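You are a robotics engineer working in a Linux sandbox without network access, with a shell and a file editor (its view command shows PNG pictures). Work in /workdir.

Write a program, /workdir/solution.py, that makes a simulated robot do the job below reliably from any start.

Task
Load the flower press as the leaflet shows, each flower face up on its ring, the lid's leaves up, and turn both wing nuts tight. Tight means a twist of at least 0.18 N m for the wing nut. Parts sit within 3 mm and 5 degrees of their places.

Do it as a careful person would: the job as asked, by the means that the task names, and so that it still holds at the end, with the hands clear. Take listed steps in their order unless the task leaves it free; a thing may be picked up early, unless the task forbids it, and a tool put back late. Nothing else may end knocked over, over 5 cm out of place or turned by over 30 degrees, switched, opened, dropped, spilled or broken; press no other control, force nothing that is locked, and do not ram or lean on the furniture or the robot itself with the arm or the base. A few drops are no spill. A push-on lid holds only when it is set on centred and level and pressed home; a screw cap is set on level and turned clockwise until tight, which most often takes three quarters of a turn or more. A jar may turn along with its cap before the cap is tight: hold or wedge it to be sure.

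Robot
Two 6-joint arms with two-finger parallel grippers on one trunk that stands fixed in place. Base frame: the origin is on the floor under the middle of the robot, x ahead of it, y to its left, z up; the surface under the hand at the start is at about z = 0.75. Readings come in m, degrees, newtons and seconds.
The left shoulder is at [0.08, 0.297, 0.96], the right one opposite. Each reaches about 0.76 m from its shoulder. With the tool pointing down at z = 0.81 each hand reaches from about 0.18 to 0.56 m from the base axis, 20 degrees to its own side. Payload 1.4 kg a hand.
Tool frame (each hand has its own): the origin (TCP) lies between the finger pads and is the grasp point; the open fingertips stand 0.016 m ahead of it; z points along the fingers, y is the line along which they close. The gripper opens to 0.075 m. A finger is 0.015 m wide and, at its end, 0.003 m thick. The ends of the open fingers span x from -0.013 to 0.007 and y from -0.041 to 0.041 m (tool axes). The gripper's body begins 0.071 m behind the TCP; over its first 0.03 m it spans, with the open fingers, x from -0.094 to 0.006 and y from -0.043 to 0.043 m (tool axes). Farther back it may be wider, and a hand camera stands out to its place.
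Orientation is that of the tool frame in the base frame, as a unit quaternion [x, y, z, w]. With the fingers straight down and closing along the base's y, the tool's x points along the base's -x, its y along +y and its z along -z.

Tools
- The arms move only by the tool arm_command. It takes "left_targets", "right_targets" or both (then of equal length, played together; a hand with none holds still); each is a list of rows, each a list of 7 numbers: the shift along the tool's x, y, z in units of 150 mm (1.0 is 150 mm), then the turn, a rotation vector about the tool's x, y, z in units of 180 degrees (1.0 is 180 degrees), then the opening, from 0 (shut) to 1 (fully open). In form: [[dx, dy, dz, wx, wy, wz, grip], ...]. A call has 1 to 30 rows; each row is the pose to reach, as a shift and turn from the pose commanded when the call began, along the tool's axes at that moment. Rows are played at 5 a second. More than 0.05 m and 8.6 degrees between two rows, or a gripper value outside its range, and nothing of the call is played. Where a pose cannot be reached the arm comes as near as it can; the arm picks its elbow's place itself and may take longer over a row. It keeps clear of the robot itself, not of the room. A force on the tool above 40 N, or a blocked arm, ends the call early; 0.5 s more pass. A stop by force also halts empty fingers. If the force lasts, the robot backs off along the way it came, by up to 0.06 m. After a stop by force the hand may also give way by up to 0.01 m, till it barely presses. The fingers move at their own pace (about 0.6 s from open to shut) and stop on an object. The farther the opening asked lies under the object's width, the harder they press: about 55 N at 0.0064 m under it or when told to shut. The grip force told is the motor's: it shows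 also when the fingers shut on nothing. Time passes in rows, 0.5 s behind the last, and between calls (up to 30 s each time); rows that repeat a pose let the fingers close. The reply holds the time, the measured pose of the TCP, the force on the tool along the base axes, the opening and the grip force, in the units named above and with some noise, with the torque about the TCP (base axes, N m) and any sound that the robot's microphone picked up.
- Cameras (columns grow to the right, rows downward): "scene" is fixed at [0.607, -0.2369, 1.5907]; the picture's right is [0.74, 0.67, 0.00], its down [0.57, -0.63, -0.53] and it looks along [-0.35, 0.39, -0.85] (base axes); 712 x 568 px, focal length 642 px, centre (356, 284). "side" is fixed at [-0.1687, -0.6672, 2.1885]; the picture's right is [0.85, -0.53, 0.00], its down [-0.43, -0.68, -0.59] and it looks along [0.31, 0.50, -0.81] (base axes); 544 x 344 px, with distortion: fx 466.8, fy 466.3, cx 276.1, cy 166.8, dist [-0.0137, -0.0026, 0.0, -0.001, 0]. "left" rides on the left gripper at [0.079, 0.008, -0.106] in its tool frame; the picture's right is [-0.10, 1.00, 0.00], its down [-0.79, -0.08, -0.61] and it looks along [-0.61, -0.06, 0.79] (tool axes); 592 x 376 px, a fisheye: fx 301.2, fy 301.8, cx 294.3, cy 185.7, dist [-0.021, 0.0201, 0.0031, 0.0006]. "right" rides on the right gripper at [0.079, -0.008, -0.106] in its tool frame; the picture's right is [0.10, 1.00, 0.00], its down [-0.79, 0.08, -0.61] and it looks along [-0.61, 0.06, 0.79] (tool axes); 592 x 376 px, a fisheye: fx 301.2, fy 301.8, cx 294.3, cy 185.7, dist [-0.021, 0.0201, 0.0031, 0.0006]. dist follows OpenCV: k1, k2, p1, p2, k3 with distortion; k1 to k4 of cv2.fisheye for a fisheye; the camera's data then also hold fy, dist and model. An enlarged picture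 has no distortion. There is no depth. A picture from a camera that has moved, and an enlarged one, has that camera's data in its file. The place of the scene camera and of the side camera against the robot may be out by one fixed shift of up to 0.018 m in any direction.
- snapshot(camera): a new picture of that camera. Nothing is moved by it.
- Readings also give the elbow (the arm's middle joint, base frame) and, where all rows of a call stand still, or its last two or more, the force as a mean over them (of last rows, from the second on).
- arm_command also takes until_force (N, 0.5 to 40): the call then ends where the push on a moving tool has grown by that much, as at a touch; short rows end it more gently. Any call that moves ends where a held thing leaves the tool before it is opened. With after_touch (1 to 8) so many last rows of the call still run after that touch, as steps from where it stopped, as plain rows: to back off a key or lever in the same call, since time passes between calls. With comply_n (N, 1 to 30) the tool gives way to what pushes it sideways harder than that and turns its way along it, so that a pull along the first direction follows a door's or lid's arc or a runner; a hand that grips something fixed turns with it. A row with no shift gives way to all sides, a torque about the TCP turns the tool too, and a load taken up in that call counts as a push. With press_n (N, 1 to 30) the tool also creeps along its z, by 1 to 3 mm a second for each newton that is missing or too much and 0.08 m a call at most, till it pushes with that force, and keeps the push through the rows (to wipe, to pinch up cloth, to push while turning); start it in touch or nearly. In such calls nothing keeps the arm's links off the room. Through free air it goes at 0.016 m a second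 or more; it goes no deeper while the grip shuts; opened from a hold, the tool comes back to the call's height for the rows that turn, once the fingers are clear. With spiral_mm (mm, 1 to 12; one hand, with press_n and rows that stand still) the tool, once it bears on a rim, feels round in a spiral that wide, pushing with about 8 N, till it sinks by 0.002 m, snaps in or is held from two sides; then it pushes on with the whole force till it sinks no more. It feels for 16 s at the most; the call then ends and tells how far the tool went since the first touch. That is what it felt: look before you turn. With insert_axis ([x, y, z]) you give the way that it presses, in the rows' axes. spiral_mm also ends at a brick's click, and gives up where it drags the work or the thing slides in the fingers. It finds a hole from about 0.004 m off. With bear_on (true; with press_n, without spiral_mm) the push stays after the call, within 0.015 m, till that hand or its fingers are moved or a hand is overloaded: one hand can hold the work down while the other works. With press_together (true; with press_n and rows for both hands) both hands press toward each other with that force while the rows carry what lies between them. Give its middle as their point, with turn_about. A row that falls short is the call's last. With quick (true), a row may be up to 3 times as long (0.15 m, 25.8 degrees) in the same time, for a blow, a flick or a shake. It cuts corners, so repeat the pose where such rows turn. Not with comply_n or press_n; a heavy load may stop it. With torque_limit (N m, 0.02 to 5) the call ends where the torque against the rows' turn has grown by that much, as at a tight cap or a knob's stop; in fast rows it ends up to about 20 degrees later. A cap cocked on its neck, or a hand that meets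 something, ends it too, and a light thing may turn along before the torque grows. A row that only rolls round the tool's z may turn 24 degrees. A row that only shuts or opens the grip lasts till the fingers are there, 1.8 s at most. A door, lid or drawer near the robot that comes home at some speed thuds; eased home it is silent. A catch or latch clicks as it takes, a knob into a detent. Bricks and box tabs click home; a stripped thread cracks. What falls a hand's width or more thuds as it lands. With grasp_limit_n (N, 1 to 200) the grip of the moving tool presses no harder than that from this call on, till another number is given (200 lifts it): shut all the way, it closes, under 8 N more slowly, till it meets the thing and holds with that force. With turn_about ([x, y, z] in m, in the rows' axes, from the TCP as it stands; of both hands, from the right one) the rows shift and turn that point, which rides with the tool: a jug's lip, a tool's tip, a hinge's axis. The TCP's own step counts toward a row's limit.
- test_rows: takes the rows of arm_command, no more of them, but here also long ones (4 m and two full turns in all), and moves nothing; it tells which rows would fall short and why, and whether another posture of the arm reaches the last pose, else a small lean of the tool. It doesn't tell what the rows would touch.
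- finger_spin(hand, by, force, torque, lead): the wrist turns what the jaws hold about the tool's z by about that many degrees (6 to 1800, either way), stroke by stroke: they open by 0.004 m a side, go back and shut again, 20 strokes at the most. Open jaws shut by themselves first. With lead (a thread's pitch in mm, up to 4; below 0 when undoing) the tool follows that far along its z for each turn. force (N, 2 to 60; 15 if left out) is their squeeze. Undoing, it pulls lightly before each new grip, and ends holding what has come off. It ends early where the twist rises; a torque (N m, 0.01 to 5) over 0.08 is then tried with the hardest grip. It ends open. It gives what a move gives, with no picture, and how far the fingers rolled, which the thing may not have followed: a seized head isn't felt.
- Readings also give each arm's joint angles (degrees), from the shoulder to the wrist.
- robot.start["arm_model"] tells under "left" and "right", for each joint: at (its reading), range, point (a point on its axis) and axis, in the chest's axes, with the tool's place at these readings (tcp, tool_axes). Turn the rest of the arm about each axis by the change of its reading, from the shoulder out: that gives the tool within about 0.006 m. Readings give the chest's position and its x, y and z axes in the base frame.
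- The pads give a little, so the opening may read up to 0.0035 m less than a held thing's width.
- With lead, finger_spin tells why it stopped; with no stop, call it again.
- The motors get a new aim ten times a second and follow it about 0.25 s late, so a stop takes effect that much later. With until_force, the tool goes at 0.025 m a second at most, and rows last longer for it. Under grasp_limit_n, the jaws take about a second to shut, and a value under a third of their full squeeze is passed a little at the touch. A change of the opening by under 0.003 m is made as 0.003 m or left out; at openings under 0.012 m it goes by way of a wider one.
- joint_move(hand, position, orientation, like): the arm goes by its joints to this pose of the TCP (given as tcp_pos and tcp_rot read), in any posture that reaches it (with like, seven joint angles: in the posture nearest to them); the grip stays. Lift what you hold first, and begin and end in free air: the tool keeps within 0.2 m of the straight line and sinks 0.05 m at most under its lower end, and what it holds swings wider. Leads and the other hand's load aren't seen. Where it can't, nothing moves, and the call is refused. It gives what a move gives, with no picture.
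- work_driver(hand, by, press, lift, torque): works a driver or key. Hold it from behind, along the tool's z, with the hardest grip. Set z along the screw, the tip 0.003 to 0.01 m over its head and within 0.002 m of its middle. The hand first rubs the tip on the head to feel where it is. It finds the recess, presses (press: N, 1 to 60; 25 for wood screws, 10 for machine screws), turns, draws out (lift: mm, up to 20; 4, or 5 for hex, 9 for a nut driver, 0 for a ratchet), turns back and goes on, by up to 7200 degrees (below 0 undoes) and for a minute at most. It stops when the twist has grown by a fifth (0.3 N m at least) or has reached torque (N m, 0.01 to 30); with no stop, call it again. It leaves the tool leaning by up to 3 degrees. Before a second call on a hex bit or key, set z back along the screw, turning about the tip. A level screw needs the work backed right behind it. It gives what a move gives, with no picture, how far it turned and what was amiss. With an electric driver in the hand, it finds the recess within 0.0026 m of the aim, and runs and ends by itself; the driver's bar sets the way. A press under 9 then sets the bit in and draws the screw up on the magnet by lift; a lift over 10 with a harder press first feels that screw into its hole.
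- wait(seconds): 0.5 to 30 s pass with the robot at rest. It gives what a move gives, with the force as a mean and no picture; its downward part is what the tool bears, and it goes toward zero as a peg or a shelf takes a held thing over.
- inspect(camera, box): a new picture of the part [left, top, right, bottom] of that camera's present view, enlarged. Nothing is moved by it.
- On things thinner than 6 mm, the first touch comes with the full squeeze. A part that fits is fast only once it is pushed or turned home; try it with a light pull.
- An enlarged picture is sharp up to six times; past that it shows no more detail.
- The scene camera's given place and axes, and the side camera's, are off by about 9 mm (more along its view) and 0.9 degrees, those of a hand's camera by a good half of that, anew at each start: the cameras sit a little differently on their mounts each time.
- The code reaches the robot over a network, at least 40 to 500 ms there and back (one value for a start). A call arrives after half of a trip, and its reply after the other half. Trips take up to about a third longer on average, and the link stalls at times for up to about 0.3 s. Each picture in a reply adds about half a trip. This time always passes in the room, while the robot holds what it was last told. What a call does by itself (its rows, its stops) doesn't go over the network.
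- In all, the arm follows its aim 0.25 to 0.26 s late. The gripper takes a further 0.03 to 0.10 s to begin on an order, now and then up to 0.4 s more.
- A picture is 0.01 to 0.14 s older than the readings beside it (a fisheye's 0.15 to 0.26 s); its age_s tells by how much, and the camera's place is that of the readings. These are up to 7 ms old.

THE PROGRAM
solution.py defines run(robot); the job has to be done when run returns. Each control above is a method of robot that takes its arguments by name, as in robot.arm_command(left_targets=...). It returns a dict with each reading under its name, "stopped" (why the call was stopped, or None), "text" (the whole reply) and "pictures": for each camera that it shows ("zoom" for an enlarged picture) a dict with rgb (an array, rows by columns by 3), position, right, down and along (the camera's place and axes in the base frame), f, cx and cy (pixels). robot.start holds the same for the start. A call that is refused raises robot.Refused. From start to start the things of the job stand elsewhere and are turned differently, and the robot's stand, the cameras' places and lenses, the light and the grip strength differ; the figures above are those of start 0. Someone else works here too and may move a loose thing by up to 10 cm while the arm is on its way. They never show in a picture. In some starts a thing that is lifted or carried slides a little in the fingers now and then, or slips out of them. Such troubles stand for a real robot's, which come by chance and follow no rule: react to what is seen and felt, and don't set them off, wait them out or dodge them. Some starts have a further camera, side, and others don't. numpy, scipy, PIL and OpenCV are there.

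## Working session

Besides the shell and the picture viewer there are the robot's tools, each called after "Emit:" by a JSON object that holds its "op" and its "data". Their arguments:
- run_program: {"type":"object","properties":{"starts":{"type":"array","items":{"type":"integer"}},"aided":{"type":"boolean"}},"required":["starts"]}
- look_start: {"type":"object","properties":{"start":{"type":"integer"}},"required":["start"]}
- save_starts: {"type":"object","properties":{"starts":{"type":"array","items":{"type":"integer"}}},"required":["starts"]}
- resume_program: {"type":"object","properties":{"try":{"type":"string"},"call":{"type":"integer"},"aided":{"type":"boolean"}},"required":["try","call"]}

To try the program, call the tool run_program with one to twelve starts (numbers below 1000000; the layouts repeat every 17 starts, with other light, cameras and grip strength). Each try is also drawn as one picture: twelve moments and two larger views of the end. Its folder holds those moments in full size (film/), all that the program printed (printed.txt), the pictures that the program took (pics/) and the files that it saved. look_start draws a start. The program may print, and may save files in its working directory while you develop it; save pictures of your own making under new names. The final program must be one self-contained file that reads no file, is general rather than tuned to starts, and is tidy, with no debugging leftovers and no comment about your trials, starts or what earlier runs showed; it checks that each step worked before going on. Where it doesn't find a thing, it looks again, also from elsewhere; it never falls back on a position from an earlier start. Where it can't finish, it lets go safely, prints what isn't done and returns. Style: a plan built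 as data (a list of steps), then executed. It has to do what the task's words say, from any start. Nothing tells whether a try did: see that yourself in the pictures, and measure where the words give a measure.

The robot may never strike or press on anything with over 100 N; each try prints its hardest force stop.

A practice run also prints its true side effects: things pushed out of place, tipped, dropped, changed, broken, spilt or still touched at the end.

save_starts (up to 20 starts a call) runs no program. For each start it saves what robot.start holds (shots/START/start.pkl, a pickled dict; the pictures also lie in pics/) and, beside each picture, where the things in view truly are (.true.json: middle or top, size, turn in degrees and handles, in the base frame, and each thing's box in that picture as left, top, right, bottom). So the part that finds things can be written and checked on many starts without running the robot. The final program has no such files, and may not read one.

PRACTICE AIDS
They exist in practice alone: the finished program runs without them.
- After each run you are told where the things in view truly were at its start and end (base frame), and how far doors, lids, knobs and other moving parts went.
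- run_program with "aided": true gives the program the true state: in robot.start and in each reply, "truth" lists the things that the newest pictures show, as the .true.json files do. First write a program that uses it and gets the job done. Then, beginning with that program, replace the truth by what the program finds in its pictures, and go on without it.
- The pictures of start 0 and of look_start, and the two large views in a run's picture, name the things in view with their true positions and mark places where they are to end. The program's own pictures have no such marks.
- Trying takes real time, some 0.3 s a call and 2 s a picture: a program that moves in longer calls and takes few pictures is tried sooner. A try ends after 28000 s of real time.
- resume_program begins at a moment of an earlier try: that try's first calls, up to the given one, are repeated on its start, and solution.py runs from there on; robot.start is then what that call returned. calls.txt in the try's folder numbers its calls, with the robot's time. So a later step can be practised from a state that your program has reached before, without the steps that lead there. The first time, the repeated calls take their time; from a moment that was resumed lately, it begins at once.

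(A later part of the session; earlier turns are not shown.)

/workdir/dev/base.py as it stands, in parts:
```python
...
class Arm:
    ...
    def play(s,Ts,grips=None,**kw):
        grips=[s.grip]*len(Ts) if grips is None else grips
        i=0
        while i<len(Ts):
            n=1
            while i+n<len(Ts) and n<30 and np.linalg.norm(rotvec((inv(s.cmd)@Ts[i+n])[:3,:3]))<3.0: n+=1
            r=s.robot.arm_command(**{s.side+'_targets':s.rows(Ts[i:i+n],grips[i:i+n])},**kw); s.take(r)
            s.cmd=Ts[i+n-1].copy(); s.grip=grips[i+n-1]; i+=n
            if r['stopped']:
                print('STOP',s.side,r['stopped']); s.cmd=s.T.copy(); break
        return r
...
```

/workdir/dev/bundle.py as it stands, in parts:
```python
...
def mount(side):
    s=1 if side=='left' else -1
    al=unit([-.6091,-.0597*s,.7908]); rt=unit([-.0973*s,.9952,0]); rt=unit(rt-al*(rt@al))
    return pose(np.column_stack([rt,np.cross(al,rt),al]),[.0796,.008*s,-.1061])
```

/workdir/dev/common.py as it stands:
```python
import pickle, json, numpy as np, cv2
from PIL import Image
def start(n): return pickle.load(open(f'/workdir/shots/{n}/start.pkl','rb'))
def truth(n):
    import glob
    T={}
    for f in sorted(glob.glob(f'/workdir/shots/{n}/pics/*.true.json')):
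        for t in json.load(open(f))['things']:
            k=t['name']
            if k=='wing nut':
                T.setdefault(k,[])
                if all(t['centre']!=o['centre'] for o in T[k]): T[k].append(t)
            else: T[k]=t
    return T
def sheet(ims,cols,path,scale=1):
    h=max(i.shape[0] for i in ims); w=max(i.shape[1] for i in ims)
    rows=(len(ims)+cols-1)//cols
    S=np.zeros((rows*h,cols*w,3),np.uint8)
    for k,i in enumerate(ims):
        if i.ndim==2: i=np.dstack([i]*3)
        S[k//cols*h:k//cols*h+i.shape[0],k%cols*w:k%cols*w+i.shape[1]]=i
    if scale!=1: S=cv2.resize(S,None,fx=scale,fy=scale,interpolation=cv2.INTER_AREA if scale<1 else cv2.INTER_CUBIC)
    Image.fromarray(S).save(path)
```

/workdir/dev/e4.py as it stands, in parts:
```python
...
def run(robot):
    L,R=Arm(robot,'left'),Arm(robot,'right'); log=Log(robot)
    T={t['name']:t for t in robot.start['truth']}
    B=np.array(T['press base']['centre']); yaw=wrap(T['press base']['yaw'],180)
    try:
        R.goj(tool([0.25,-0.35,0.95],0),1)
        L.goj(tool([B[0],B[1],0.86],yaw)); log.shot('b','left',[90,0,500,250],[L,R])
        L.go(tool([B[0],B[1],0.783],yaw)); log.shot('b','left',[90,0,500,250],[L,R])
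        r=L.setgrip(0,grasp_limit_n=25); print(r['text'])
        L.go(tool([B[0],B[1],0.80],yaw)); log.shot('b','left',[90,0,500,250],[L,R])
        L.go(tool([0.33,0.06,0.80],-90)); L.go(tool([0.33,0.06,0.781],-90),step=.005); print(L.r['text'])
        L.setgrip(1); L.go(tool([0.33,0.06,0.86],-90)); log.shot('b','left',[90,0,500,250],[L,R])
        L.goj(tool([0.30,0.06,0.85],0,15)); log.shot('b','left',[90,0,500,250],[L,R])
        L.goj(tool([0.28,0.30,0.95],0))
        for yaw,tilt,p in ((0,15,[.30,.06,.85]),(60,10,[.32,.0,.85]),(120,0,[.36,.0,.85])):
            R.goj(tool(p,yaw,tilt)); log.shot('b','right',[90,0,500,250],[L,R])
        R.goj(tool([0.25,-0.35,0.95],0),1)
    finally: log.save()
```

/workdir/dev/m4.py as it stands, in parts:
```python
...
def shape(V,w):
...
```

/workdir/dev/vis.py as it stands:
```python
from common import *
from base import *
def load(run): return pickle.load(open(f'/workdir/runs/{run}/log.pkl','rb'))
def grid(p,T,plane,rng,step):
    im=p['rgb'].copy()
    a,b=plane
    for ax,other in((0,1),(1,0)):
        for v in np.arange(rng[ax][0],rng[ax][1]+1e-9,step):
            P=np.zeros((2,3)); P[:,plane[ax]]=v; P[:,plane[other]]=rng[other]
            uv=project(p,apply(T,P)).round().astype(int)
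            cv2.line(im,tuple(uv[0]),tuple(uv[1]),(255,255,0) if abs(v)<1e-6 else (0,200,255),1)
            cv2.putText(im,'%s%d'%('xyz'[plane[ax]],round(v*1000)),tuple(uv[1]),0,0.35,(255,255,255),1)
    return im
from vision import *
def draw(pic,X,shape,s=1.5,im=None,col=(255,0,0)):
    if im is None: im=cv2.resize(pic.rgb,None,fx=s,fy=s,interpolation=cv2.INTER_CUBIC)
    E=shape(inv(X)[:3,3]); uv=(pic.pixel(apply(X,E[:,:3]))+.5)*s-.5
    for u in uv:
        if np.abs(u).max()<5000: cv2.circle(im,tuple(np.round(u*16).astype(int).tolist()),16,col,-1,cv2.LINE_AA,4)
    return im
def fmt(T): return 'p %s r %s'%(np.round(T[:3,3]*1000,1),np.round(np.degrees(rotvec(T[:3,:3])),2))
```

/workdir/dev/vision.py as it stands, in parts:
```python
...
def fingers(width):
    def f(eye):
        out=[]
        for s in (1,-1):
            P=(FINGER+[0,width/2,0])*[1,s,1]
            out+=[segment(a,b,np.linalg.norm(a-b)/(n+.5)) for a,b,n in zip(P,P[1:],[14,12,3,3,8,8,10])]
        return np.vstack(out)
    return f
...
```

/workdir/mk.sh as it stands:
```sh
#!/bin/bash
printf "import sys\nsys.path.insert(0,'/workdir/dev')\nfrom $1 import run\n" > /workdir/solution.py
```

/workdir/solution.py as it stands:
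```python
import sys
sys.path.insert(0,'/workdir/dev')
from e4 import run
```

View /workdir/v/a.png

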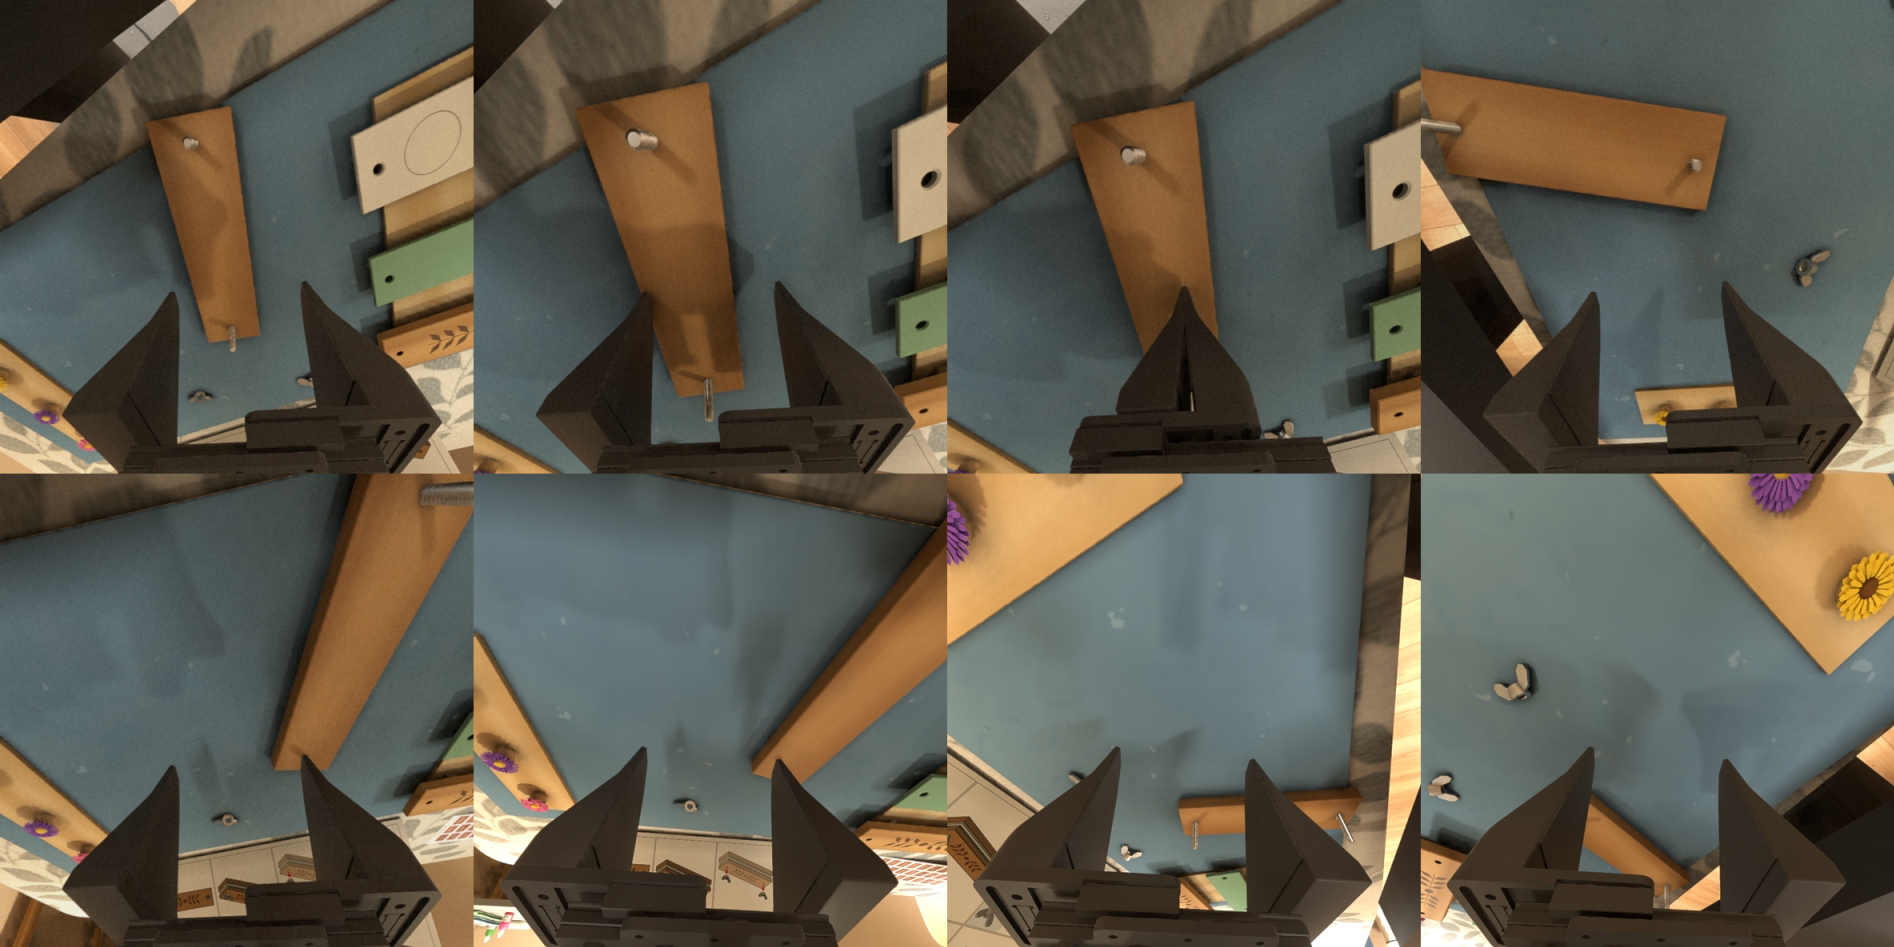

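```bash
cd /workdir/dev; grep -l droop *.py; grep -n "armdata" *.py; cat m8.py | head -60; cat m7.py | head -50
```

```text
m5.py:43:pickle.dump(meta,open('armdata.pkl','wb'))
m6.py:3:meta=pickle.load(open('armdata.pkl','rb'))
m7.py:3:meta=pickle.load(open('armdata.pkl','rb'))
from bundle import *
for n in (0,9):
    I=load('007_start%d'%n)['items'][6:]
    A=[];B=[]
    for it in I:
        a=it['arms']['left']; Tp=Picture(it['pic']).told@inv(mount('left'))
        A.append(np.r_[(a['T']-a['cmd'])[:3,3]*1000,np.degrees(rotvec(a['T'][:3,:3]@a['cmd'][:3,:3].T))]); B.append(np.r_[(Tp-a['T'])[:3,3]*1000,np.degrees(rotvec(Tp[:3,:3]@a['T'][:3,:3].T))])
    print('read-cmd',np.mean(A,0),np.std(A,0),np.abs(A).max(0)); print('pic-read',np.mean(B,0),np.std(B,0),np.abs(B).max(0))
    print(np.array(A)[-8:])
from bundle import *
from scipy.optimize import least_squares
meta=pickle.load(open('armdata.pkl','rb'))
for n in (0,3,9,16):
    ms=[m for m in meta if m['n']==n]
    kin=Kin({'arm_model':ms[0]['start'],'chest position':ms[0]['chest']},'left')
    for m in ms:
        m['Tt']=m['G']@inv(m['X'])@inv(m['M']); m['q']=kin.ik(m['Tr'],m['arm']['q'])
    def err(A,B): return np.r_[(A-B)[:3,3]*1000,np.degrees(rotvec(A[:3,:3]@B[:3,:3].T))]
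    def grav(q):
        ch=kin.chain(q); F=ch[-1]@kin.T0; P=[apply(C,kin.point[i]) for i,C in enumerate(ch)]; A=[C[:3,:3]@kin.axis[i] for i,C in enumerate(ch)]
        mass=[(P[2],1.2,1),(P[3],.8,2),(P[4],.5,3),(apply(F,[-.04,0,-.09]),.8,5)]
        return np.array([sum(np.cross(c-P[i],[0,0,-9.8*w])@A[i] for c,w,j in mass if j>=i) for i in range(6)])
    prev=None
    for m in ms:
        m['g']=grav(m['q']); m['dir']=np.zeros(6) if prev is None else np.sign(m['q']-prev); prev=m['q']
    ms=[m for m in ms if m['tag']=='L'][1:]
    S=pose(p=kin.point[0])
    B=lambda p:S@delta(np.r_[p[:5],0])@inv(S)
    models={'offs':([5]*6,lambda p,m:kin.fk(m['q']+p)),
      'offs+base':([5]*6+[20,20,20,2,2],lambda p,m:B(p[6:11])@kin.fk(m['q']+p[:6])),
      'offs+shift+grav':([5]*6+[20,20,20]+[.5]*6,lambda p,m:B([*p[6:9],0,0])@kin.fk(m['q']+p[:6]+p[9:15]*m['g'])),
      'offs+base+grav':([5]*6+[20,20,20,2,2]+[.5]*6,lambda p,m:B(p[6:11])@kin.fk(m['q']+p[:6]+p[11:17]*m['g'])),
      'offs+base+grav+dir':([5]*6+[20,20,20,2,2]+[.5]*12,lambda p,m:B(p[6:11])@kin.fk(m['q']+p[:6]+p[11:17]*m['g']+p[17:23]*m['dir'])),
      }
    print('start',n, 'g range',np.min([m['g'] for m in ms],0),np.max([m['g'] for m in ms],0))
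    for k,(sg,f) in models.items():
        res=lambda p:np.array([err(m['Tt'],f(p,m)) for m in ms])
        r=least_squares(lambda p:np.r_[(res(p)*[2,2,2,7,7,7]).ravel(),p/sg],np.zeros(len(sg)))
        R=res(r.x); print('  ',k,'rms',np.sqrt((R**2).mean(0)),'\n        p',r.x)
```

```bash
cd /workdir/dev; python3 -c "
from vis import *
ims=[]
for n in range(17):
    s=start(n)
    for c in ('left','right'): ims.append(s['pictures'][c]['rgb'])
sheet(ims,6,'../v/a.png',.55)"
```

```text
(no output)
```

View /workdir/v/a.png

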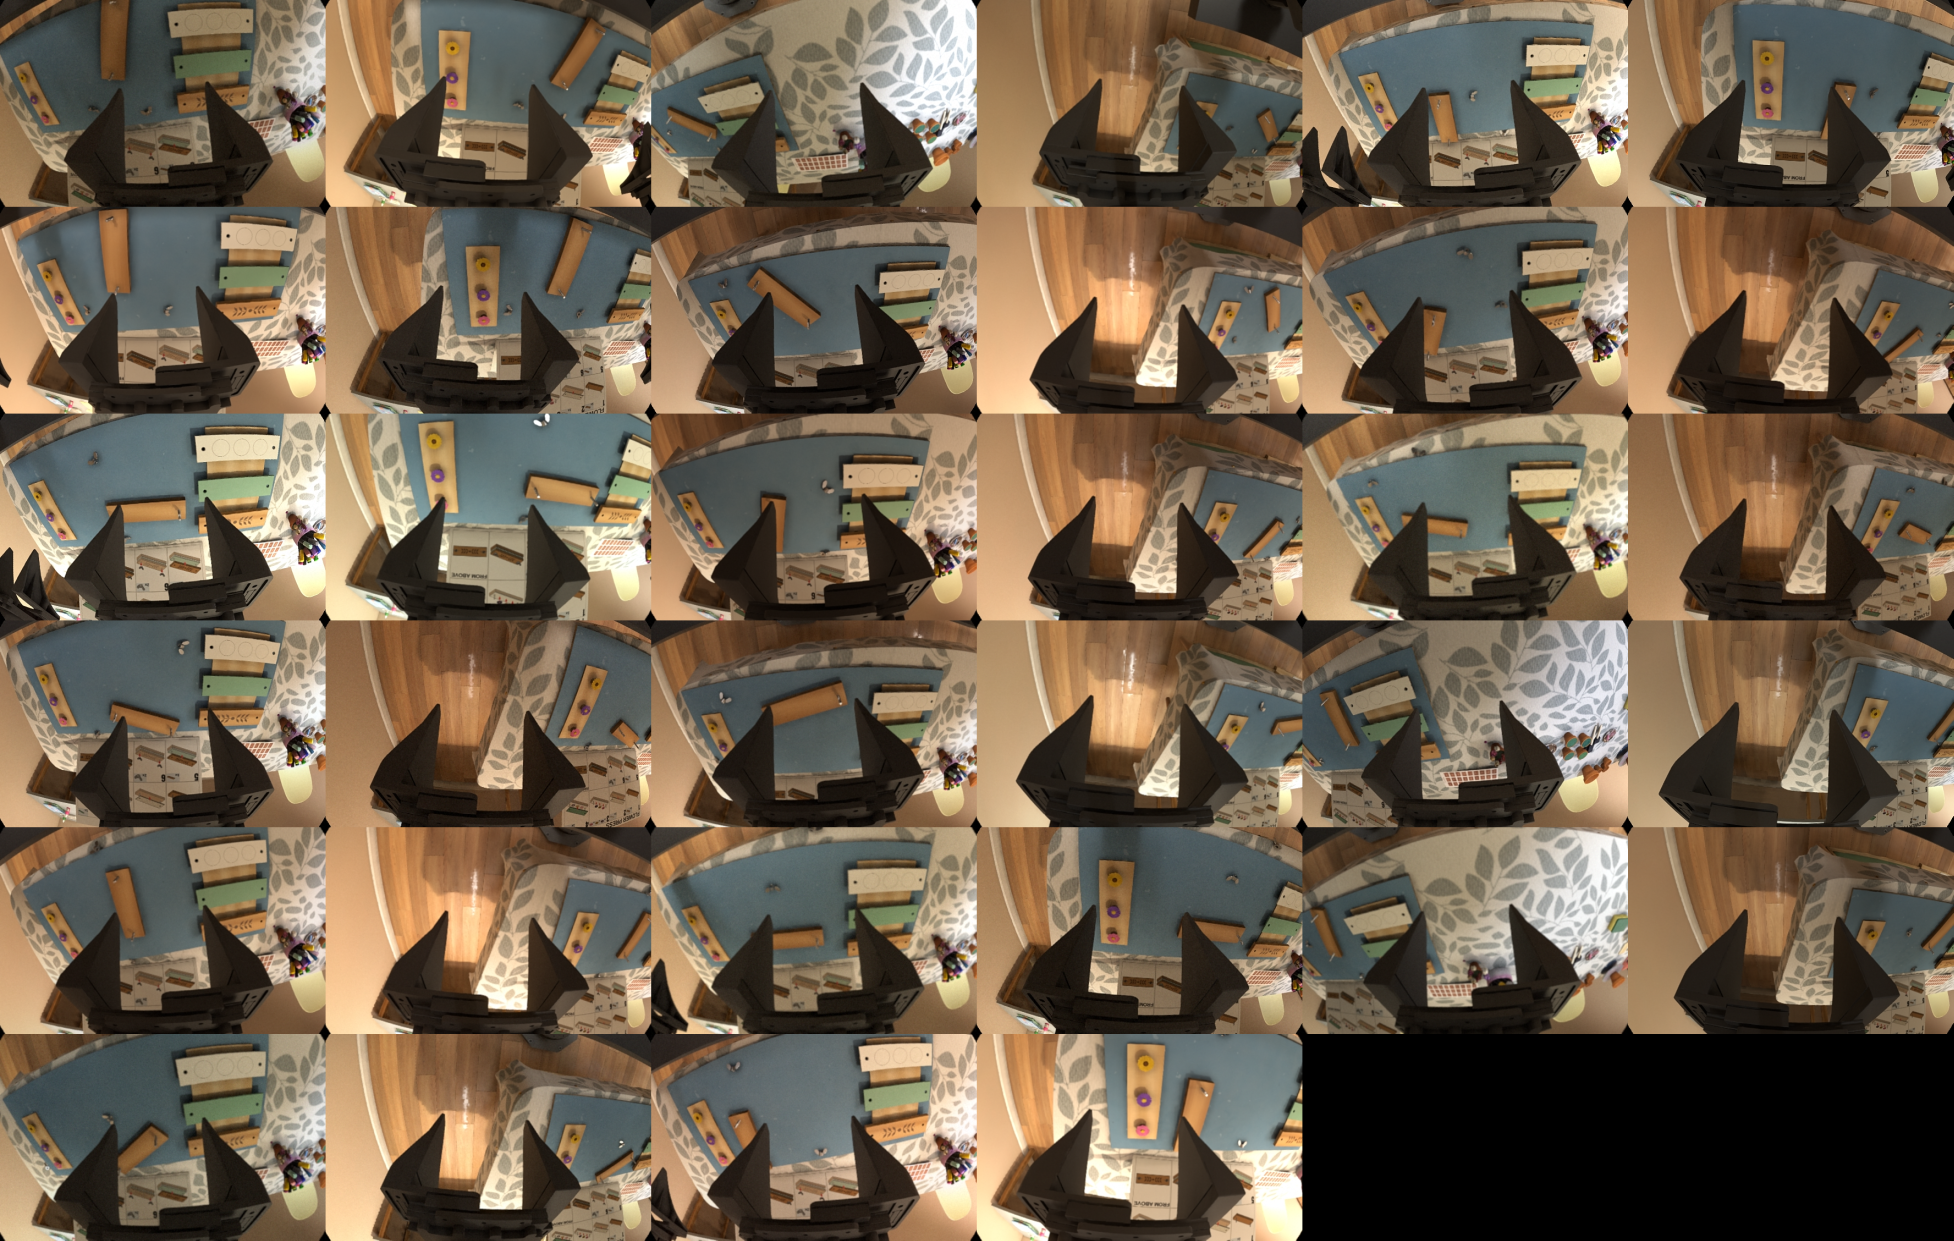

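```bash
mkdir -p /workdir/src; cd /workdir/src; cat > a_geometry.py <<'E'
"""Loads the flower press as its leaflet shows and turns both wing nuts tight.

The arms' readings are some degrees off, so every picture of a hand camera feeds one filter that
holds the errors of both arms and the poses of the things. Lengths are in m, angles in degrees.
"""
import itertools

import cv2
import numpy as np
from scipy import ndimage
from scipy.spatial.transform import Rotation

MM = 1e-3
UP = np.array([0.0, 0.0, 1.0])


class Setback(Exception):
    """A step did not come off, but may if it is tried again."""


# ------------------------------------------------------------------------------------- geometry

def turn(axis, angle):
    angle = np.radians(np.asarray(angle, float))
    i, j = (axis + 1) % 3, (axis + 2) % 3
    R = np.zeros(angle.shape + (3, 3))
    R[..., axis, axis] = 1
    R[..., i, i] = R[..., j, j] = np.cos(angle)
    R[..., j, i], R[..., i, j] = np.sin(angle), -np.sin(angle)
    return R


def rx(angle):
    return turn(0, angle)


def ry(angle):
    return turn(1, angle)


def rz(angle):
    return turn(2, angle)


def rot(vector):
    return Rotation.from_rotvec(vector, degrees=True).as_matrix()


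def rotvec(R):
    return Rotation.from_matrix(R).as_rotvec(degrees=True)


def vec(x, y, z):
    return np.stack(np.broadcast_arrays(x, y, z), -1).astype(float)


def norm(v):
    return np.linalg.norm(v, axis=-1)


def unit(v):
    return v / (norm(v)[..., None] + 1e-12)


def wrap(angle, period=360):
    return (angle + period / 2) % period - period / 2


def pose(R=np.eye(3), p=(0, 0, 0)):
    p = np.asarray(p, float)
    T = np.zeros(np.broadcast_shapes(R.shape[:-2], p.shape[:-1]) + (4, 4))
    T[..., :3, :3], T[..., :3, 3], T[..., 3, 3] = R, p, 1
    return T


def shift(x=0.0, y=0.0, z=0.0):
    return pose(p=vec(x, y, z))


def inv(T):
    R = np.swapaxes(T[..., :3, :3], -1, -2)
    return pose(R, -(R @ T[..., :3, 3:])[..., 0])


def apply(T, points):
    moved = np.asarray(points, float) @ np.swapaxes(T[..., :3, :3], -1, -2)
    return moved + (T[..., :3, 3] if np.ndim(points) == 1 else T[..., None, :3, 3])


def twist(v):
    return pose(rot(v[..., 3:]), v[..., :3])


def untwist(T):
    return np.concatenate([T[..., :3, 3], rotvec(T[..., :3, :3])], -1)


def nudged(T, v):
    """T shifted along the world's axes and turned about them, through its own origin."""
    return pose(rot(v[..., 3:]) @ T[..., :3, :3], T[..., :3, 3] + v[..., :3])


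def gap(A, B):
    """The nudge that takes A to B."""
    R = B[..., :3, :3] @ np.swapaxes(A[..., :3, :3], -1, -2)
    return np.concatenate([B[..., :3, 3] - A[..., :3, 3], rotvec(R)], -1)


def yaw_of(T):
    return np.degrees(np.arctan2(T[..., 1, 0], T[..., 0, 0]))


def lean_of(T):
    return np.degrees(np.arccos(np.clip(T[..., 2, 2], -1, 1)))


def grid(*axes):
    """Every combination of the values, as one array for each axis."""
    return np.array(list(itertools.product(*axes)), float).T


DOWN = np.diag([-1.0, 1.0, -1.0])


def hand(p, heading=0.0, tilt=0.0, roll=0.0):
    """A tool pose. The camera looks toward the heading, and a tilt points the fingers that way."""
    return pose(rz(heading) @ DOWN @ ry(-np.asarray(tilt)) @ rx(roll), p)


# ----------------------------------------------------------------------------------- kinematics

SHOULDER, UPPER_ARM, FOREARM, FOREARM_BEND, WRIST_LINK = 0.02, 0.264, 0.2523, 13.76, 0.074
WRIST_TO_TCP = np.array([0.044, 0, 0.1663])
JOINT_RANGE = np.array([[-110, -80, 22, -88, -88, -118], [110, 118, 172, 88, 88, 118]])


def forward(q):
    """The tool's pose against the shoulder."""
    links = np.radians(np.cumsum(q[..., 1:4], -1) - [0, FOREARM_BEND, 0])
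    lengths = np.array([UPPER_ARM, FOREARM, WRIST_LINK])
    wrist = vec(SHOULDER + np.sin(links) @ lengths, 0, np.cos(links) @ lengths)
    R = ry(q[..., 1:4].sum(-1) - 180) @ rx(q[..., 4]) @ rz(q[..., 5]) @ DOWN
    return pose(rz(q[..., 0])) @ pose(R, wrist + R @ WRIST_TO_TCP)


def inverse(T):
    """The joint angles, elbow up. Beyond the arm's reach the elbow comes out straight."""
    wrist = apply(T, -WRIST_TO_TCP)
    swing = np.degrees(np.arctan2(wrist[..., 1], wrist[..., 0]))
    M = rz(-swing) @ T[..., :3, :3] @ DOWN
    pitch = np.arctan2(M[..., 0, 2], M[..., 2, 2])
    r = norm(wrist[..., :2]) - SHOULDER + WRIST_LINK * np.sin(pitch)
    z = wrist[..., 2] + WRIST_LINK * np.cos(pitch)
    cosine = (r * r + z * z - UPPER_ARM ** 2 - FOREARM ** 2) / (2 * UPPER_ARM * FOREARM)
    bend = np.arccos(np.clip(cosine, -1, 1))
    upper = np.arctan2(r, z) - np.arctan2(FOREARM * np.sin(bend),
                                          UPPER_ARM + FOREARM * np.cos(bend))
    elbow = bend + np.radians(FOREARM_BEND)
    rest = [upper, elbow, np.pi + pitch - upper - elbow, np.arcsin(np.clip(-M[..., 1, 2], -1, 1)),
            np.arctan2(M[..., 1, 0], M[..., 1, 1])]
    return np.stack([swing, *np.degrees(rest)], -1)


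def droop(q):
    """How far the hand's weight bends the wrist joints beyond their readings."""
    pitch, side = np.radians(q[..., 1:4].sum(-1) - 180), np.radians(q[..., 4])
    bent = np.zeros(q.shape)
    bent[..., 3] = -0.75 * np.sin(pitch) * (0.5 + 0.5 * np.cos(side))
    bent[..., 4] = -0.66 * np.sin(side) * np.cos(pitch)
    return bent


class Belief:
    """An extended Kalman filter whose state grows by slots."""

    def __init__(self):
        self.x, self.P = np.zeros(0), np.zeros((0, 0))

    def add(self, mean, spread):
        slot = len(self.x) + np.arange(len(spread))
        self.x, self.P = np.pad(self.x, (0, len(slot))), np.pad(self.P, (0, len(slot)))
        self.reset(slot, mean, spread)
        return slot

    def reset(self, slot, mean, spread):
        self.P[slot], self.P[:, slot] = 0, 0
        self.x[slot], self.P[slot, slot] = mean, np.square(spread)

    def linearise(self, slot, model, x):
        values = model(x[slot] + 1e-6 * np.vstack([np.zeros(len(slot)), np.eye(len(slot))]))
        return values[0], (values[1:] - values[0]).T / 1e-6

    def covariance(self, slot, model):
        J = self.linearise(slot, model, self.x)[1]
        return J @ self.P[np.ix_(slot, slot)] @ J.T

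    def update(self, slot, residual, noise, gate=np.inf):
        """Brings the residual toward zero, unless that is too much of a surprise."""
        x = self.x
        for _ in range(3):
            r, J = self.linearise(slot, residual, x)
            r = r - J @ (x - self.x)[slot]
            cross = self.P[:, slot] @ J.T
            weight = np.linalg.inv(J @ cross[slot] + noise)
            x = self.x - cross @ weight @ r
        self.surprise = r @ weight @ r
        if self.surprise > gate:
            return False
        P = self.P - cross @ weight @ cross.T
        self.x, self.P = x, (P + P.T) / 2
        return True

E
cd ../dev; cat > t1.py <<'E'
import sys; sys.path.insert(0,'../src')
from a_geometry import *
import pickle, base, common
from scipy.optimize import least_squares
np.set_printoptions(suppress=True,linewidth=200,precision=2)
for n in (0,5,9):
  s=common.start(n)
  for side in ('left','right'):
    T=pose(Rotation.from_quat(s[side+'_tcp_rot']).as_matrix(),s[side+'_tcp_pos']); S=shift(.06,.3 if side=='left' else -.3,.96)
    q=inverse(inv(S)@T); print(q,s[side+'_joint angles'],np.abs(S@forward(q)-T).max())
meta=pickle.load(open('armdata.pkl','rb')); S=shift(.06,.3,.96)
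for n in (0,3,9,16):
    ms=[m for m in meta if m['n']==n and m['tag']=='L']
    Tt=np.array([m['G']@inv(m['X'])@inv(m['M']) for m in ms]); q=inverse(inv(S)@np.array([m['Tr'] for m in ms]))
    for free in (0,1):
        def res(p): return gap(S@twist(np.r_[p[6:9]*MM,p[9:11],0])@forward(q+p[:6]+droop(q)*(1+free*np.r_[0,0,0,p[11:13],0])),Tt)*[1e3,1e3,1e3,1,1,1]
        r=least_squares(lambda p:np.r_[(res(p)*[2,2,2,7,7,7]).ravel(),(p-np.eye(13)[10]*-1.3)/[.5,.7,.7,4,1,3,20,20,20,.4,.4,1,1]],np.zeros(13))
        print(n,np.sqrt((res(r.x)**2).mean(0)),r.x)
E
python3 t1.py
```

```text
[-9.94  4.93 94.64 79.53  0.16 10.06] [9.9, 4.9, 0.0, 94.6, 79.6, 90.2, 10.0] 2.220446049250313e-16
[ 43.72  16.78  79.06  84.23  -0.24 -43.84] [43.7, 16.8, 0.0, 79.0, 84.2, 90.2, 43.7] 4.440892098500626e-16
[-27.13   8.64  95.66  75.8   -0.05  26.9 ] [27.1, 8.7, 0.0, 95.6, 75.9, 89.9, 26.9] 5.551115123125783e-16
[-27.45   4.85 100.29  74.65  -0.66  27.33] [-27.4, 4.9, 0.0, 100.3, 74.6, 90.7, -27.3] 4.440892098500626e-16
[-25.14   6.17  89.55  85.3    0.03  24.91] [25.1, 6.1, 0.0, 89.7, 85.2, 90.0, 24.9] 4.440892098500626e-16
[-25.12   5.3   99.82  74.49  -0.83  25.01] [-25.1, 5.3, 0.0, 99.8, 74.5, 90.8, -25.0] 2.651958513899544e-16
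0 [0.45 0.63 0.27 0.09 0.1  0.11] [-0.4   1.    0.66  3.89  1.7  -3.15 19.51 -3.66 -3.93  0.   -1.63  0.    0.  ]
0 [0.43 0.64 0.26 0.08 0.1  0.11] [-0.41  0.78  0.63  3.9   1.7  -3.15 19.37 -3.63 -3.87 -0.04 -1.39 -0.09 -0.48]
3 [0.55 0.52 0.22 0.08 0.16 0.13] [  0.5    0.7    0.89  -4.31  -0.55   3.68 -14.37   2.72   2.18  -0.21  -1.39   0.     0.  ]
3 [0.54 0.53 0.22 0.08 0.15 0.13] [  0.49   0.67   0.91  -4.33  -0.56   3.69 -14.31   2.76   2.17  -0.19  -1.39  -0.23  -0.01]
9 [0.69 0.7  0.32 0.11 0.12 0.12] [  0.24   0.43   0.63  -4.93   0.34   2.12 -17.1   -0.52   3.07  -0.01  -0.84   0.     0.  ]
9 [0.56 0.69 0.32 0.1  0.12 0.12] [  0.25   0.46   0.79  -5.09   0.35   2.11 -16.81  -0.53   3.55  -0.02  -0.89  -0.47   0.16]
16 [0.54 0.44 0.32 0.12 0.19 0.12] [ 0.45  1.2   0.63  2.72 -0.41 -0.72 14.14 -0.43 -1.22  0.08 -1.6   0.    0.  ]
16 [0.55 0.43 0.32 0.11 0.19 0.12] [ 0.45  1.27  0.66  2.7  -0.41 -0.72 14.2  -0.45 -1.19  0.08 -1.67 -0.04  0.17]
```

```bash
cd /workdir/src; cat > b_edges.py <<'E'
# ------------------------------------------------------------------------ edge models of things
# A model maps the eye's place to the edge points seen from there: point, tangent, kind, weight.

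STEP, STROKE = 0, 1
STUD = 79.3 * MM
RING = 44.1 * MM
STUD_HEIGHT = 34 * MM


def segment(a, b, count, weight=1.0):
    a, b = np.asarray(a, float), np.asarray(b, float)
    points = a + (b - a) * ((np.arange(count) + 0.5) / count)[:, None]
    return np.column_stack([points, np.tile([*unit(b - a), STEP, weight], (count, 1))])


def circle(centre, radius, count, kind=STEP, weight=1.0):
    t = np.arange(count) * 2 * np.pi / count
    return np.column_stack([centre + radius * vec(np.cos(t), np.sin(t), 0),
                            vec(-np.sin(t), np.cos(t), 0), np.tile([kind, weight], (count, 1))])


def slab_edges(eye, size, spacing=4 * MM):
    corners = np.array([[-1, -1, 0], [1, -1, 0], [1, 1, 0], [-1, 1, 0]]) * size / 2
    sides = []
    for a, b in zip(corners, np.roll(corners, -1, 0)):
        drop = UP * size[2] * (np.cross(b - a, UP) @ (eye - a) > 0)
        sides.append(segment(a - drop, b - drop, int(norm(b - a) / spacing)))
    return np.vstack(sides)


def stud_edges(eye, height):
    edges = []
    for foot in vec([-STUD, STUD], 0, 0):
        across = 3 * MM * unit(np.cross(UP, eye - foot))
        edges += [segment(foot + side, foot + side + UP * (height - MM), max(2, int(height / 4e-3)))
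                  for side in (across, -across)]
    return np.vstack(edges)


def leaf_edges():
    edges = [circle(np.zeros(3), 5.4 * MM, 12)]
    for sx, sy, x in grid((-1, 1), (-1, 1), (11.3, 24.5, 37.7)).T:
        leaf = (vec([0, 8.6, 11.6, 3], [0, 5.6, 15.7, 10.2], 0) + [x, 0, 0]) * [sx, sy, 1] * MM
        edges += [segment(0.8 * a + 0.2 * b, 0.2 * a + 0.8 * b, 1)
                  for a, b in zip(leaf, np.roll(leaf, -1, 0))]
    return np.vstack(edges)


HOLES = np.vstack([circle(vec(x, 0, -0.5 * MM), 3.3 * MM, 12, weight=0.5) for x in (-STUD, STUD)])
RINGS = np.vstack([circle(vec(x, 0, 0), 17.8 * MM, 28, STROKE) for x in (-RING, 0, RING)])
LEAVES = leaf_edges()
FINGER = MM * np.array([[6, 23.1, -50], [5.75, 7.36, -11.9], [5.63, 2.66, 14.46],
                        [5.39, 1.72, 15.46], [4.63, 0.2, 15.5], [-5.92, 0.2, 15.3],
                        [-18.4, 0.13, 0.2], [-38.65, 1.5, -22.25]])
FINGERTIP = 15.5 * MM


def finger_edges(width):
    edges = []
    for side in (1, -1):
        line = (FINGER + [0, width / 2, 0]) * [1, side, 1]
        edges += [segment(*piece) for piece in zip(line, line[1:], (14, 12, 3, 3, 8, 8, 10))]
    return np.vstack(edges)


# ------------------------------------------------------------------------------------- pictures

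class Picture:
    """An enlarged, and so undistorted, picture of a hand camera."""

    def __init__(self, data):
        self.rgb, self.f = data["rgb"], data["f"]
        self.centre = np.array([data["cx"], data["cy"]]) - 0.5
        axes = np.column_stack([data["right"], data["down"], data["along"]])
        self.told = pose(Rotation.from_matrix(axes).as_matrix(), data["position"])
        log = np.log(cv2.GaussianBlur(self.rgb.astype(np.float32), (0, 0), 0.7) + 12)
        self.colour = np.dstack([log.mean(2), 1.5 * (log[..., 0] - log[..., 1]),
                                 1.5 * (log[..., 1] - log[..., 2])])
        self.hidden = np.zeros(self.rgb.shape[:2], np.uint8)

    def pixel(self, points):
        return self.f * points[..., :2] / np.maximum(points[..., 2:], 1e-3) + self.centre

    def ray(self, pixels):
        offset = (pixels - self.centre) / self.f
        return unit(vec(offset[..., 0], offset[..., 1], 1))

    def sample(self, image, pixels, mode=cv2.INTER_LINEAR):
        flat = np.float32(pixels).reshape(-1, pixels.shape[-2], 2)
        values = cv2.remap(image, flat, None, mode, borderMode=cv2.BORDER_REPLICATE)
        return values.reshape(pixels.shape[:-1] + image.shape[2:])

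    def sees(self, pixels):
        inside = ((pixels >= 3) & (pixels < np.array(self.hidden.shape[::-1]) - 4)).all(-1)
        return inside & (self.sample(self.hidden, pixels, cv2.INTER_NEAREST) == 0)

    def hide(self, points, rim=3):
        """Marks the convex hull of these points (camera frame) as not to be used."""
        hull = cv2.convexHull(np.int32(np.clip(self.pixel(points).round(), -2e4, 2e4)))
        cv2.fillConvexPoly(self.hidden, hull, 1)
        cv2.polylines(self.hidden, [hull], True, 1, 2 * rim)

    def hide_fingers(self, mount, width):
        back = [[-0.06, 0.003, -0.04], [0.006, 0.003, -0.06], [0.006, 0.027, -0.06]]
        for side in (1, -1):
            finger = (np.vstack([FINGER, back]) + [0, width / 2, 0]) * [1, side, 1]
            self.hide(apply(inv(mount), finger))
        self.hide(apply(inv(mount), grid([0.006], (-0.09, 0.09), (-0.053, -0.13)).T))

    def crossings(self, pixels, normals, kinds, reach):
        """The edges that cross each normal within reach: their offsets and their strengths."""
        steps = np.arange(-reach - 3, reach + 4.0)
        line = pixels[:, None] + normals[:, None] * steps[:, None]
        along = normals[:, None, ::-1] * [-1.5, 1.5]
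        profile = sum(self.sample(self.colour, line + k * along) for k in (-1, 0, 1)) / 3
        light = profile[..., 0]
        stroke = 2 * (np.minimum(light[:, :-4], light[:, 4:]) - light[:, 2:-2])
        strength = np.where(kinds[:, None] == STROKE, np.maximum(stroke, 0),
                            norm(profile[:, 3:-1] - profile[:, 1:-3]))
        a, b, c = strength[:, :-2], strength[:, 1:-1], strength[:, 2:]
        peak = (b >= a) & (b > c) & (b > 0.05)
        offsets = steps[3:-3] + peak * (a - c) / np.minimum(2 * (a - 2 * b + c), -1e-6)
        return offsets, b * peak


class Fit:
    """Draws an edge model onto the edges of a picture, from a guess of its pose in the camera.

    The spread is the covariance of the guess, and the result's information is that of the edges
    alone, both as twists in the thing's own frame.
    """

    def __init__(self, picture, model, guess, spread, reaches):
        self.pose, self.match, self.seen, self.information = guess, 0.0, 0.0, np.zeros((6, 6))
        prior = np.linalg.inv(spread)
        for reach in reaches:
            edges = model(inv(self.pose)[:3, 3])
            points = apply(self.pose, edges[:, :3])
            pixels = picture.pixel(points)
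            ahead = picture.pixel(points + 1e-4 * edges[:, 3:6] @ self.pose[:3, :3].T)
            normals = unit(ahead - pixels)[:, ::-1] * [1, -1]
            shown = picture.sees(pixels) & (points[:, 2] > 0.02)
            if shown.sum() < 12:
                self.match = self.seen = 0.0
                return
            edges, pixels, normals = edges[shown], pixels[shown], normals[shown]
            offsets, strength = picture.crossings(pixels, normals, edges[:, 6], reach)
            aims = (pixels * normals).sum(1)[:, None] + offsets
            merit = strength / (strength.max(1, keepdims=True) + 1e-9)
            merit = np.minimum(merit * np.minimum(1, strength / 0.15), 0.7)
            for scale in np.geomspace(0.7 * reach, max(0.5, 0.2 * reach), 4):
                points = apply(self.pose, edges[:, :3])
                misses = aims - (picture.pixel(points) * normals).sum(1)[:, None]
                weights = merit / (1 + (misses / scale) ** 2) ** 2
                best = np.arange(len(edges)), weights.argmax(1)
                misses, weights = misses[best], weights[best] * edges[:, 7]
                slope = np.column_stack([normals, -(normals * points[:, :2]).sum(1) / points[:, 2]])
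                slope = slope * (picture.f / points[:, 2:]) @ self.pose[:3, :3]
                J = np.column_stack([slope, np.radians(np.cross(edges[:, :3], slope))])
                self.information = (J.T * weights) @ J
                pull = (J.T * weights) @ misses / scale ** 2
                pull += prior @ untwist(inv(self.pose) @ guess)
                step = np.linalg.solve(self.information / scale ** 2 + prior, pull)
                self.pose = self.pose @ twist(step)
            self.seen = shown.mean()
            self.match = np.mean((abs(misses) < 2 * scale) & (weights > 0.1 * edges[:, 7]))


def spread_of(*deviations):
    return np.diag(np.square(deviations))


E
cat > c_arm.py <<'E'
# ----------------------------------------------------------------------------------------- arms

FULL_OPENING = 0.075
PLAY = [0.5 * MM] * 3 + [0.13] * 3
WIDE_VIEW = [90, 0, 500, 250]
FISHEYE_F, FISHEYE_CENTRE, FISHEYE_SIZE = 301.5, np.array([294, 186]), np.array([592, 376])


def hand_points(opening):
    """Points on the hand and the wrist, in the tool frame."""
    rim = MM * np.array([[6, 25, -55], [6, 8, -12], [6, 3, 15.5], [-6, 3, 15.5], [-20, 4, 0.5],
                         [-50, 8, -34.5], [-100, 12, -52.5], [-40, 25, -55]])
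    outer = np.vstack([np.linspace(a, b, int(norm(b - a) / 0.005) + 2)
                       for a, b in zip(rim, np.roll(rim, -1, 0))])
    finger = np.vstack([outer, outer * [1, 0, 1]]) + [0, opening / 2, 0]
    body = grid(np.linspace(-100, 6, 6), np.linspace(-55, 55, 6), (-55, -110)).T
    camera = grid((45, 92, 104), (-25, 0, 25), (-110, -131))[:, 2:].T
    camera = camera[(camera[:, 0] < 100) | (camera[:, 2] < -120)]
    wrist = grid((-125, -60, 0), (-45, 0, 45), (-150, -195, -240)).T
    return np.vstack([finger, finger * [1, -1, 1], MM * np.vstack([body, camera, wrist])])


def between(A, B, count):
    return nudged(A, np.linspace(0, 1, count)[:, None] * gap(A, B))


def paced(path, stride, swing):
    """Rows along a path that start and end gently, at most this stride and swing apart."""
    steps = gap(path[:-1], path[1:])
    effort = np.maximum(norm(steps[:, :3]) / stride, norm(steps[:, 3:]) / swing) + 1e-9
    count = int(np.ceil(effort.sum() + min(2.0, 0.5 * effort.sum())))
    pace = np.minimum(1, np.minimum(np.arange(1, count + 1), np.arange(count, 0, -1)) / 3)
    at = np.interp(np.cumsum(pace) / pace.sum() * effort.sum(), np.r_[0, np.cumsum(effort)],
                   np.arange(len(path)))
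    index = np.minimum(at.astype(int), len(steps) - 1)
    return nudged(path[index], (at - index)[:, None] * steps[index])


class Arm:
    """One arm. Poses given to it and told by it are true ones, as far as the belief knows."""

    def __init__(self, robot, belief, side):
        self.robot, self.belief, self.side = robot, belief, side
        self.sign = 1 if side == "left" else -1
        axis = robot.start["arm_model"][side]["point"][0]
        self.shoulder = pose(p=np.add(robot.start["chest position"], [axis[0], axis[1], 0]))
        errors = belief.add([0, 0.7, 0.7, 0, 0, 0, 0, 0, 0, 0, -1.3],
                            [0.5, 0.5, 0.5, 4.5, 1.2, 3.5, 0.018, 0.008, 0.006, 0.4, 0.4])
        self.play = belief.add(0, PLAY)
        self.slot = np.r_[errors, self.play]
        along = unit(vec(-0.6091, -0.0597 * self.sign, 0.7908))
        down = unit(np.cross(along, vec(-0.0973 * self.sign, 0.9952, 0)))
        self.told_mount = pose(np.column_stack([np.cross(down, along), down, along]),
                               [0.0796, 0.008 * self.sign, -0.1061])
        self.mount = self.told_mount
        self.note(robot.start)
        self.command, self.command_weight = self.reading, 2.0
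        self.opening = FULL_OPENING
        self.held, self.hold = None, None

    def note(self, reply):
        turned = Rotation.from_quat(reply[self.side + "_tcp_rot"]).as_matrix()
        self.reading = pose(turned, reply[self.side + "_tcp_pos"])
        self.width = reply[self.side + "_grip_width"]
        self.force = np.array(reply[self.side + "_contact_force"])
        self.torque = np.array(reply[self.side + "_ft_torque"])

    def foot(self, errors):
        return self.shoulder @ twist(np.concatenate([errors[..., 6:11], 0 * errors[..., :1]], -1))

    def true_pose(self, errors):
        q = inverse(inv(self.shoulder) @ self.reading)
        return self.foot(errors) @ forward(q + errors[..., :6] + droop(q)) @ twist(errors[..., 11:])

    @property
    def pose(self):
        return self.true_pose(self.belief.x[self.slot])

    @property
    def camera(self):
        return self.pose @ self.mount

    def joints(self, T):
        """The joint readings at which the tool truly is at T."""
        errors = self.belief.x[self.slot]
        q = inverse(inv(self.foot(errors)) @ T @ inv(twist(errors[11:]))) - errors[:6]
        return q - droop(q)

    def reading_at(self, T):
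        return self.shoulder @ forward(self.joints(T))

    def slack(self, T):
        """How many degrees the nearest joint is from its limit; below 0, T is out of reach."""
        q = self.joints(T)
        return np.minimum(q - JOINT_RANGE[0], JOINT_RANGE[1] - q).min(-1)

    def send(self, commands, **options):
        """Plays command poses, as many calls as it takes. Returns why it was stopped, if it was."""
        grip = float(np.clip(self.opening / FULL_OPENING, 0, 1))
        while len(commands):
            rows = untwist(inv(self.command) @ commands[:30])
            rows = rows[:max(1, np.cumprod(norm(rows[:, 3:]) < 170).sum())]
            targets = [[*row[:3] / 0.15, *row[3:] / 180, grip] for row in rows]
            reply = self.robot.arm_command(**{self.side + "_targets": np.array(targets).tolist()},
                                           **options)
            self.note(reply)
            if reply["stopped"]:
                self.command, self.command_weight = self.reading, 0.3
                return reply["stopped"]
            self.command, commands = commands[len(rows) - 1], commands[len(rows):]
        return None

    def follow(self, path, stride=0.045, swing=8.0, trim=np.zeros(6), **options):
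        """Moves along true poses; the command's present offset fades into the given trim."""
        commands = self.reading_at(path)
        fade = np.linspace(1, 0, len(path))[:, None]
        commands = nudged(commands, fade * gap(commands[0], self.command) + (1 - fade) * trim)
        if stride > 0.048 or swing > 8.4:
            options["quick"] = True
        self.trim = trim
        return self.send(paced(commands, stride, swing), **options)

    def slide(self, T, stride=0.02, **options):
        """A short straight move that keeps the trim found while settling."""
        return self.follow(between(self.pose, T, 6), stride, 5.0, self.trim, **options)

    def settle(self, T, within=0.5 * MM, axes=(1, 1, 1, 1, 1, 1)):
        """Trims the command until the readings say that the tool is at T along these world axes."""
        aim = self.reading_at(T)
        for _ in range(4):
            miss = gap(self.reading, aim) * axes
            if norm(miss[:3]) < within and norm(miss[3:]) < within / MM:
                break
            limit = np.repeat([6 * MM, 3], 3)
            command = nudged(self.command, np.clip(0.85 * miss, -limit, limit))
            self.send(np.array([command, command]))
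        self.trim = gap(aim, self.command)

    def grip(self, opening, force=None):
        self.opening = opening
        self.send(np.array([self.command] * 2), **({"grasp_limit_n": force} if force else {}))

    def picture(self, around=None, radius=None):
        """The wide view, or a closer one of the ball of this radius around a point."""
        box = WIDE_VIEW
        if around is not None:
            point = apply(inv(self.camera), around)
            middle = FISHEYE_CENTRE + FISHEYE_F * np.arccos(unit(point)[2]) * unit(point[:2])
            half = np.clip(FISHEYE_F * np.arctan(radius / norm(point)), 50, 180)
            middle = np.clip(middle, half, FISHEYE_SIZE - half)
            box = np.r_[middle - half, middle + half].astype(int).tolist()
        picture = Picture(self.robot.inspect(camera=self.side, box=box)["pictures"]["zoom"])
        self.reading = picture.told @ inv(self.told_mount)
        self.belief.reset(self.play, 0, PLAY)
        picture.hide_fingers(self.mount, self.width)
        return picture

    def find_mount(self, picture):
        """Finds where the camera sits on the hand, from the outline of the fingers."""
        hidden, picture.hidden = picture.hidden, 0 * picture.hidden
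        fit = Fit(picture, lambda eye: finger_edges(self.width), inv(self.told_mount),
                  spread_of(*[0.005] * 3, *[0.23] * 3), (30, 20, 12, 8, 5, 3, 2))
        if fit.match > 0.5:
            self.mount = inv(fit.pose)
        picture.hide_fingers(self.mount, self.width)
        return fit.match


E
cd ..; cat > build.sh <<'E'
#!/bin/bash
cd /workdir; cat src/[a-z]_*.py > dev/press.py
E
chmod +x build.sh; ./build.sh
cat > dev/e5.py <<'E'
from press import *
import pickle
def run(robot):
    B=Belief(); arms=[Arm(robot,B,s) for s in ('left','right')]; items=[]
    def goj(a,T):
        q=np.linspace(a.joints(a.pose),a.joints(T),20); P=a.shoulder@forward(q)
        print(a.side,a.slack(T).round(),q[-1].round(),a.send(paced(np.concatenate([[a.command],P[1:]]),.07,14),quick=True))
    try:
        for a in arms: goj(a,hand([.25,.42*a.sign,.98]))
        for a in arms:
            for y,h,t,z,box in ((.12,-80,-10,.34,WIDE_VIEW),(-.02,-80,-5,.30,WIDE_VIEW),(.12,10,0,.30,WIDE_VIEW)):
                T=hand([0,0,0],h*a.sign,t,0); ray=T[:3,:3]@vec(-.2,0,.98)
                T[:3,3]=np.array([.40,.04+y*a.sign,.759])-z*ray-T[:3,:3]@a.mount[:3,3]
                goj(a,T); d=robot.inspect(camera=a.side,box=box)['pictures']['zoom']; items.append(dict(side=a.side,pic=d,width=a.width))
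            goj(a,hand([.25,.42*a.sign,.98]))
    finally: pickle.dump(dict(start={k:v for k,v in robot.start.items() if k!='pictures'},items=items),open('log.pkl','wb'))
E
./mk.sh e5; cd dev; python3 - <<'E'
from press import *
import common,e5
class R: start=common.start(0)
B=Belief(); a=Arm(R,B,'left')
for y,h,t,z in ((.12,-80,-10,.34),(-.02,-80,-5,.30),(.12,10,0,.30)):
    T=hand([0,0,0],h*a.sign,t,0); ray=T[:3,:3]@vec(-.2,0,.98)
    T[:3,3]=np.array([.40,.04+y*a.sign,.759])-z*ray-T[:3,:3]@a.mount[:3,3]
    print(T[:3,3],a.joints(T).round())
print(a.joints(hand([.25,.42,.98])).round(), hand_points(.075).shape)
E
```

```text
[0.40095316 0.10852421 0.98063552] [-36.  45.  44.  98.   6. -43.]
[ 0.39835585 -0.01674573  0.94447673] [-47.  66.  13. 104.   2. -33.]
[0.42069142 0.15552504 0.9469    ] [-19.  36.  64.  79.  -0.  29.]
[ 27.  -2. 106.  75.   1. -27.] (416, 3)
```

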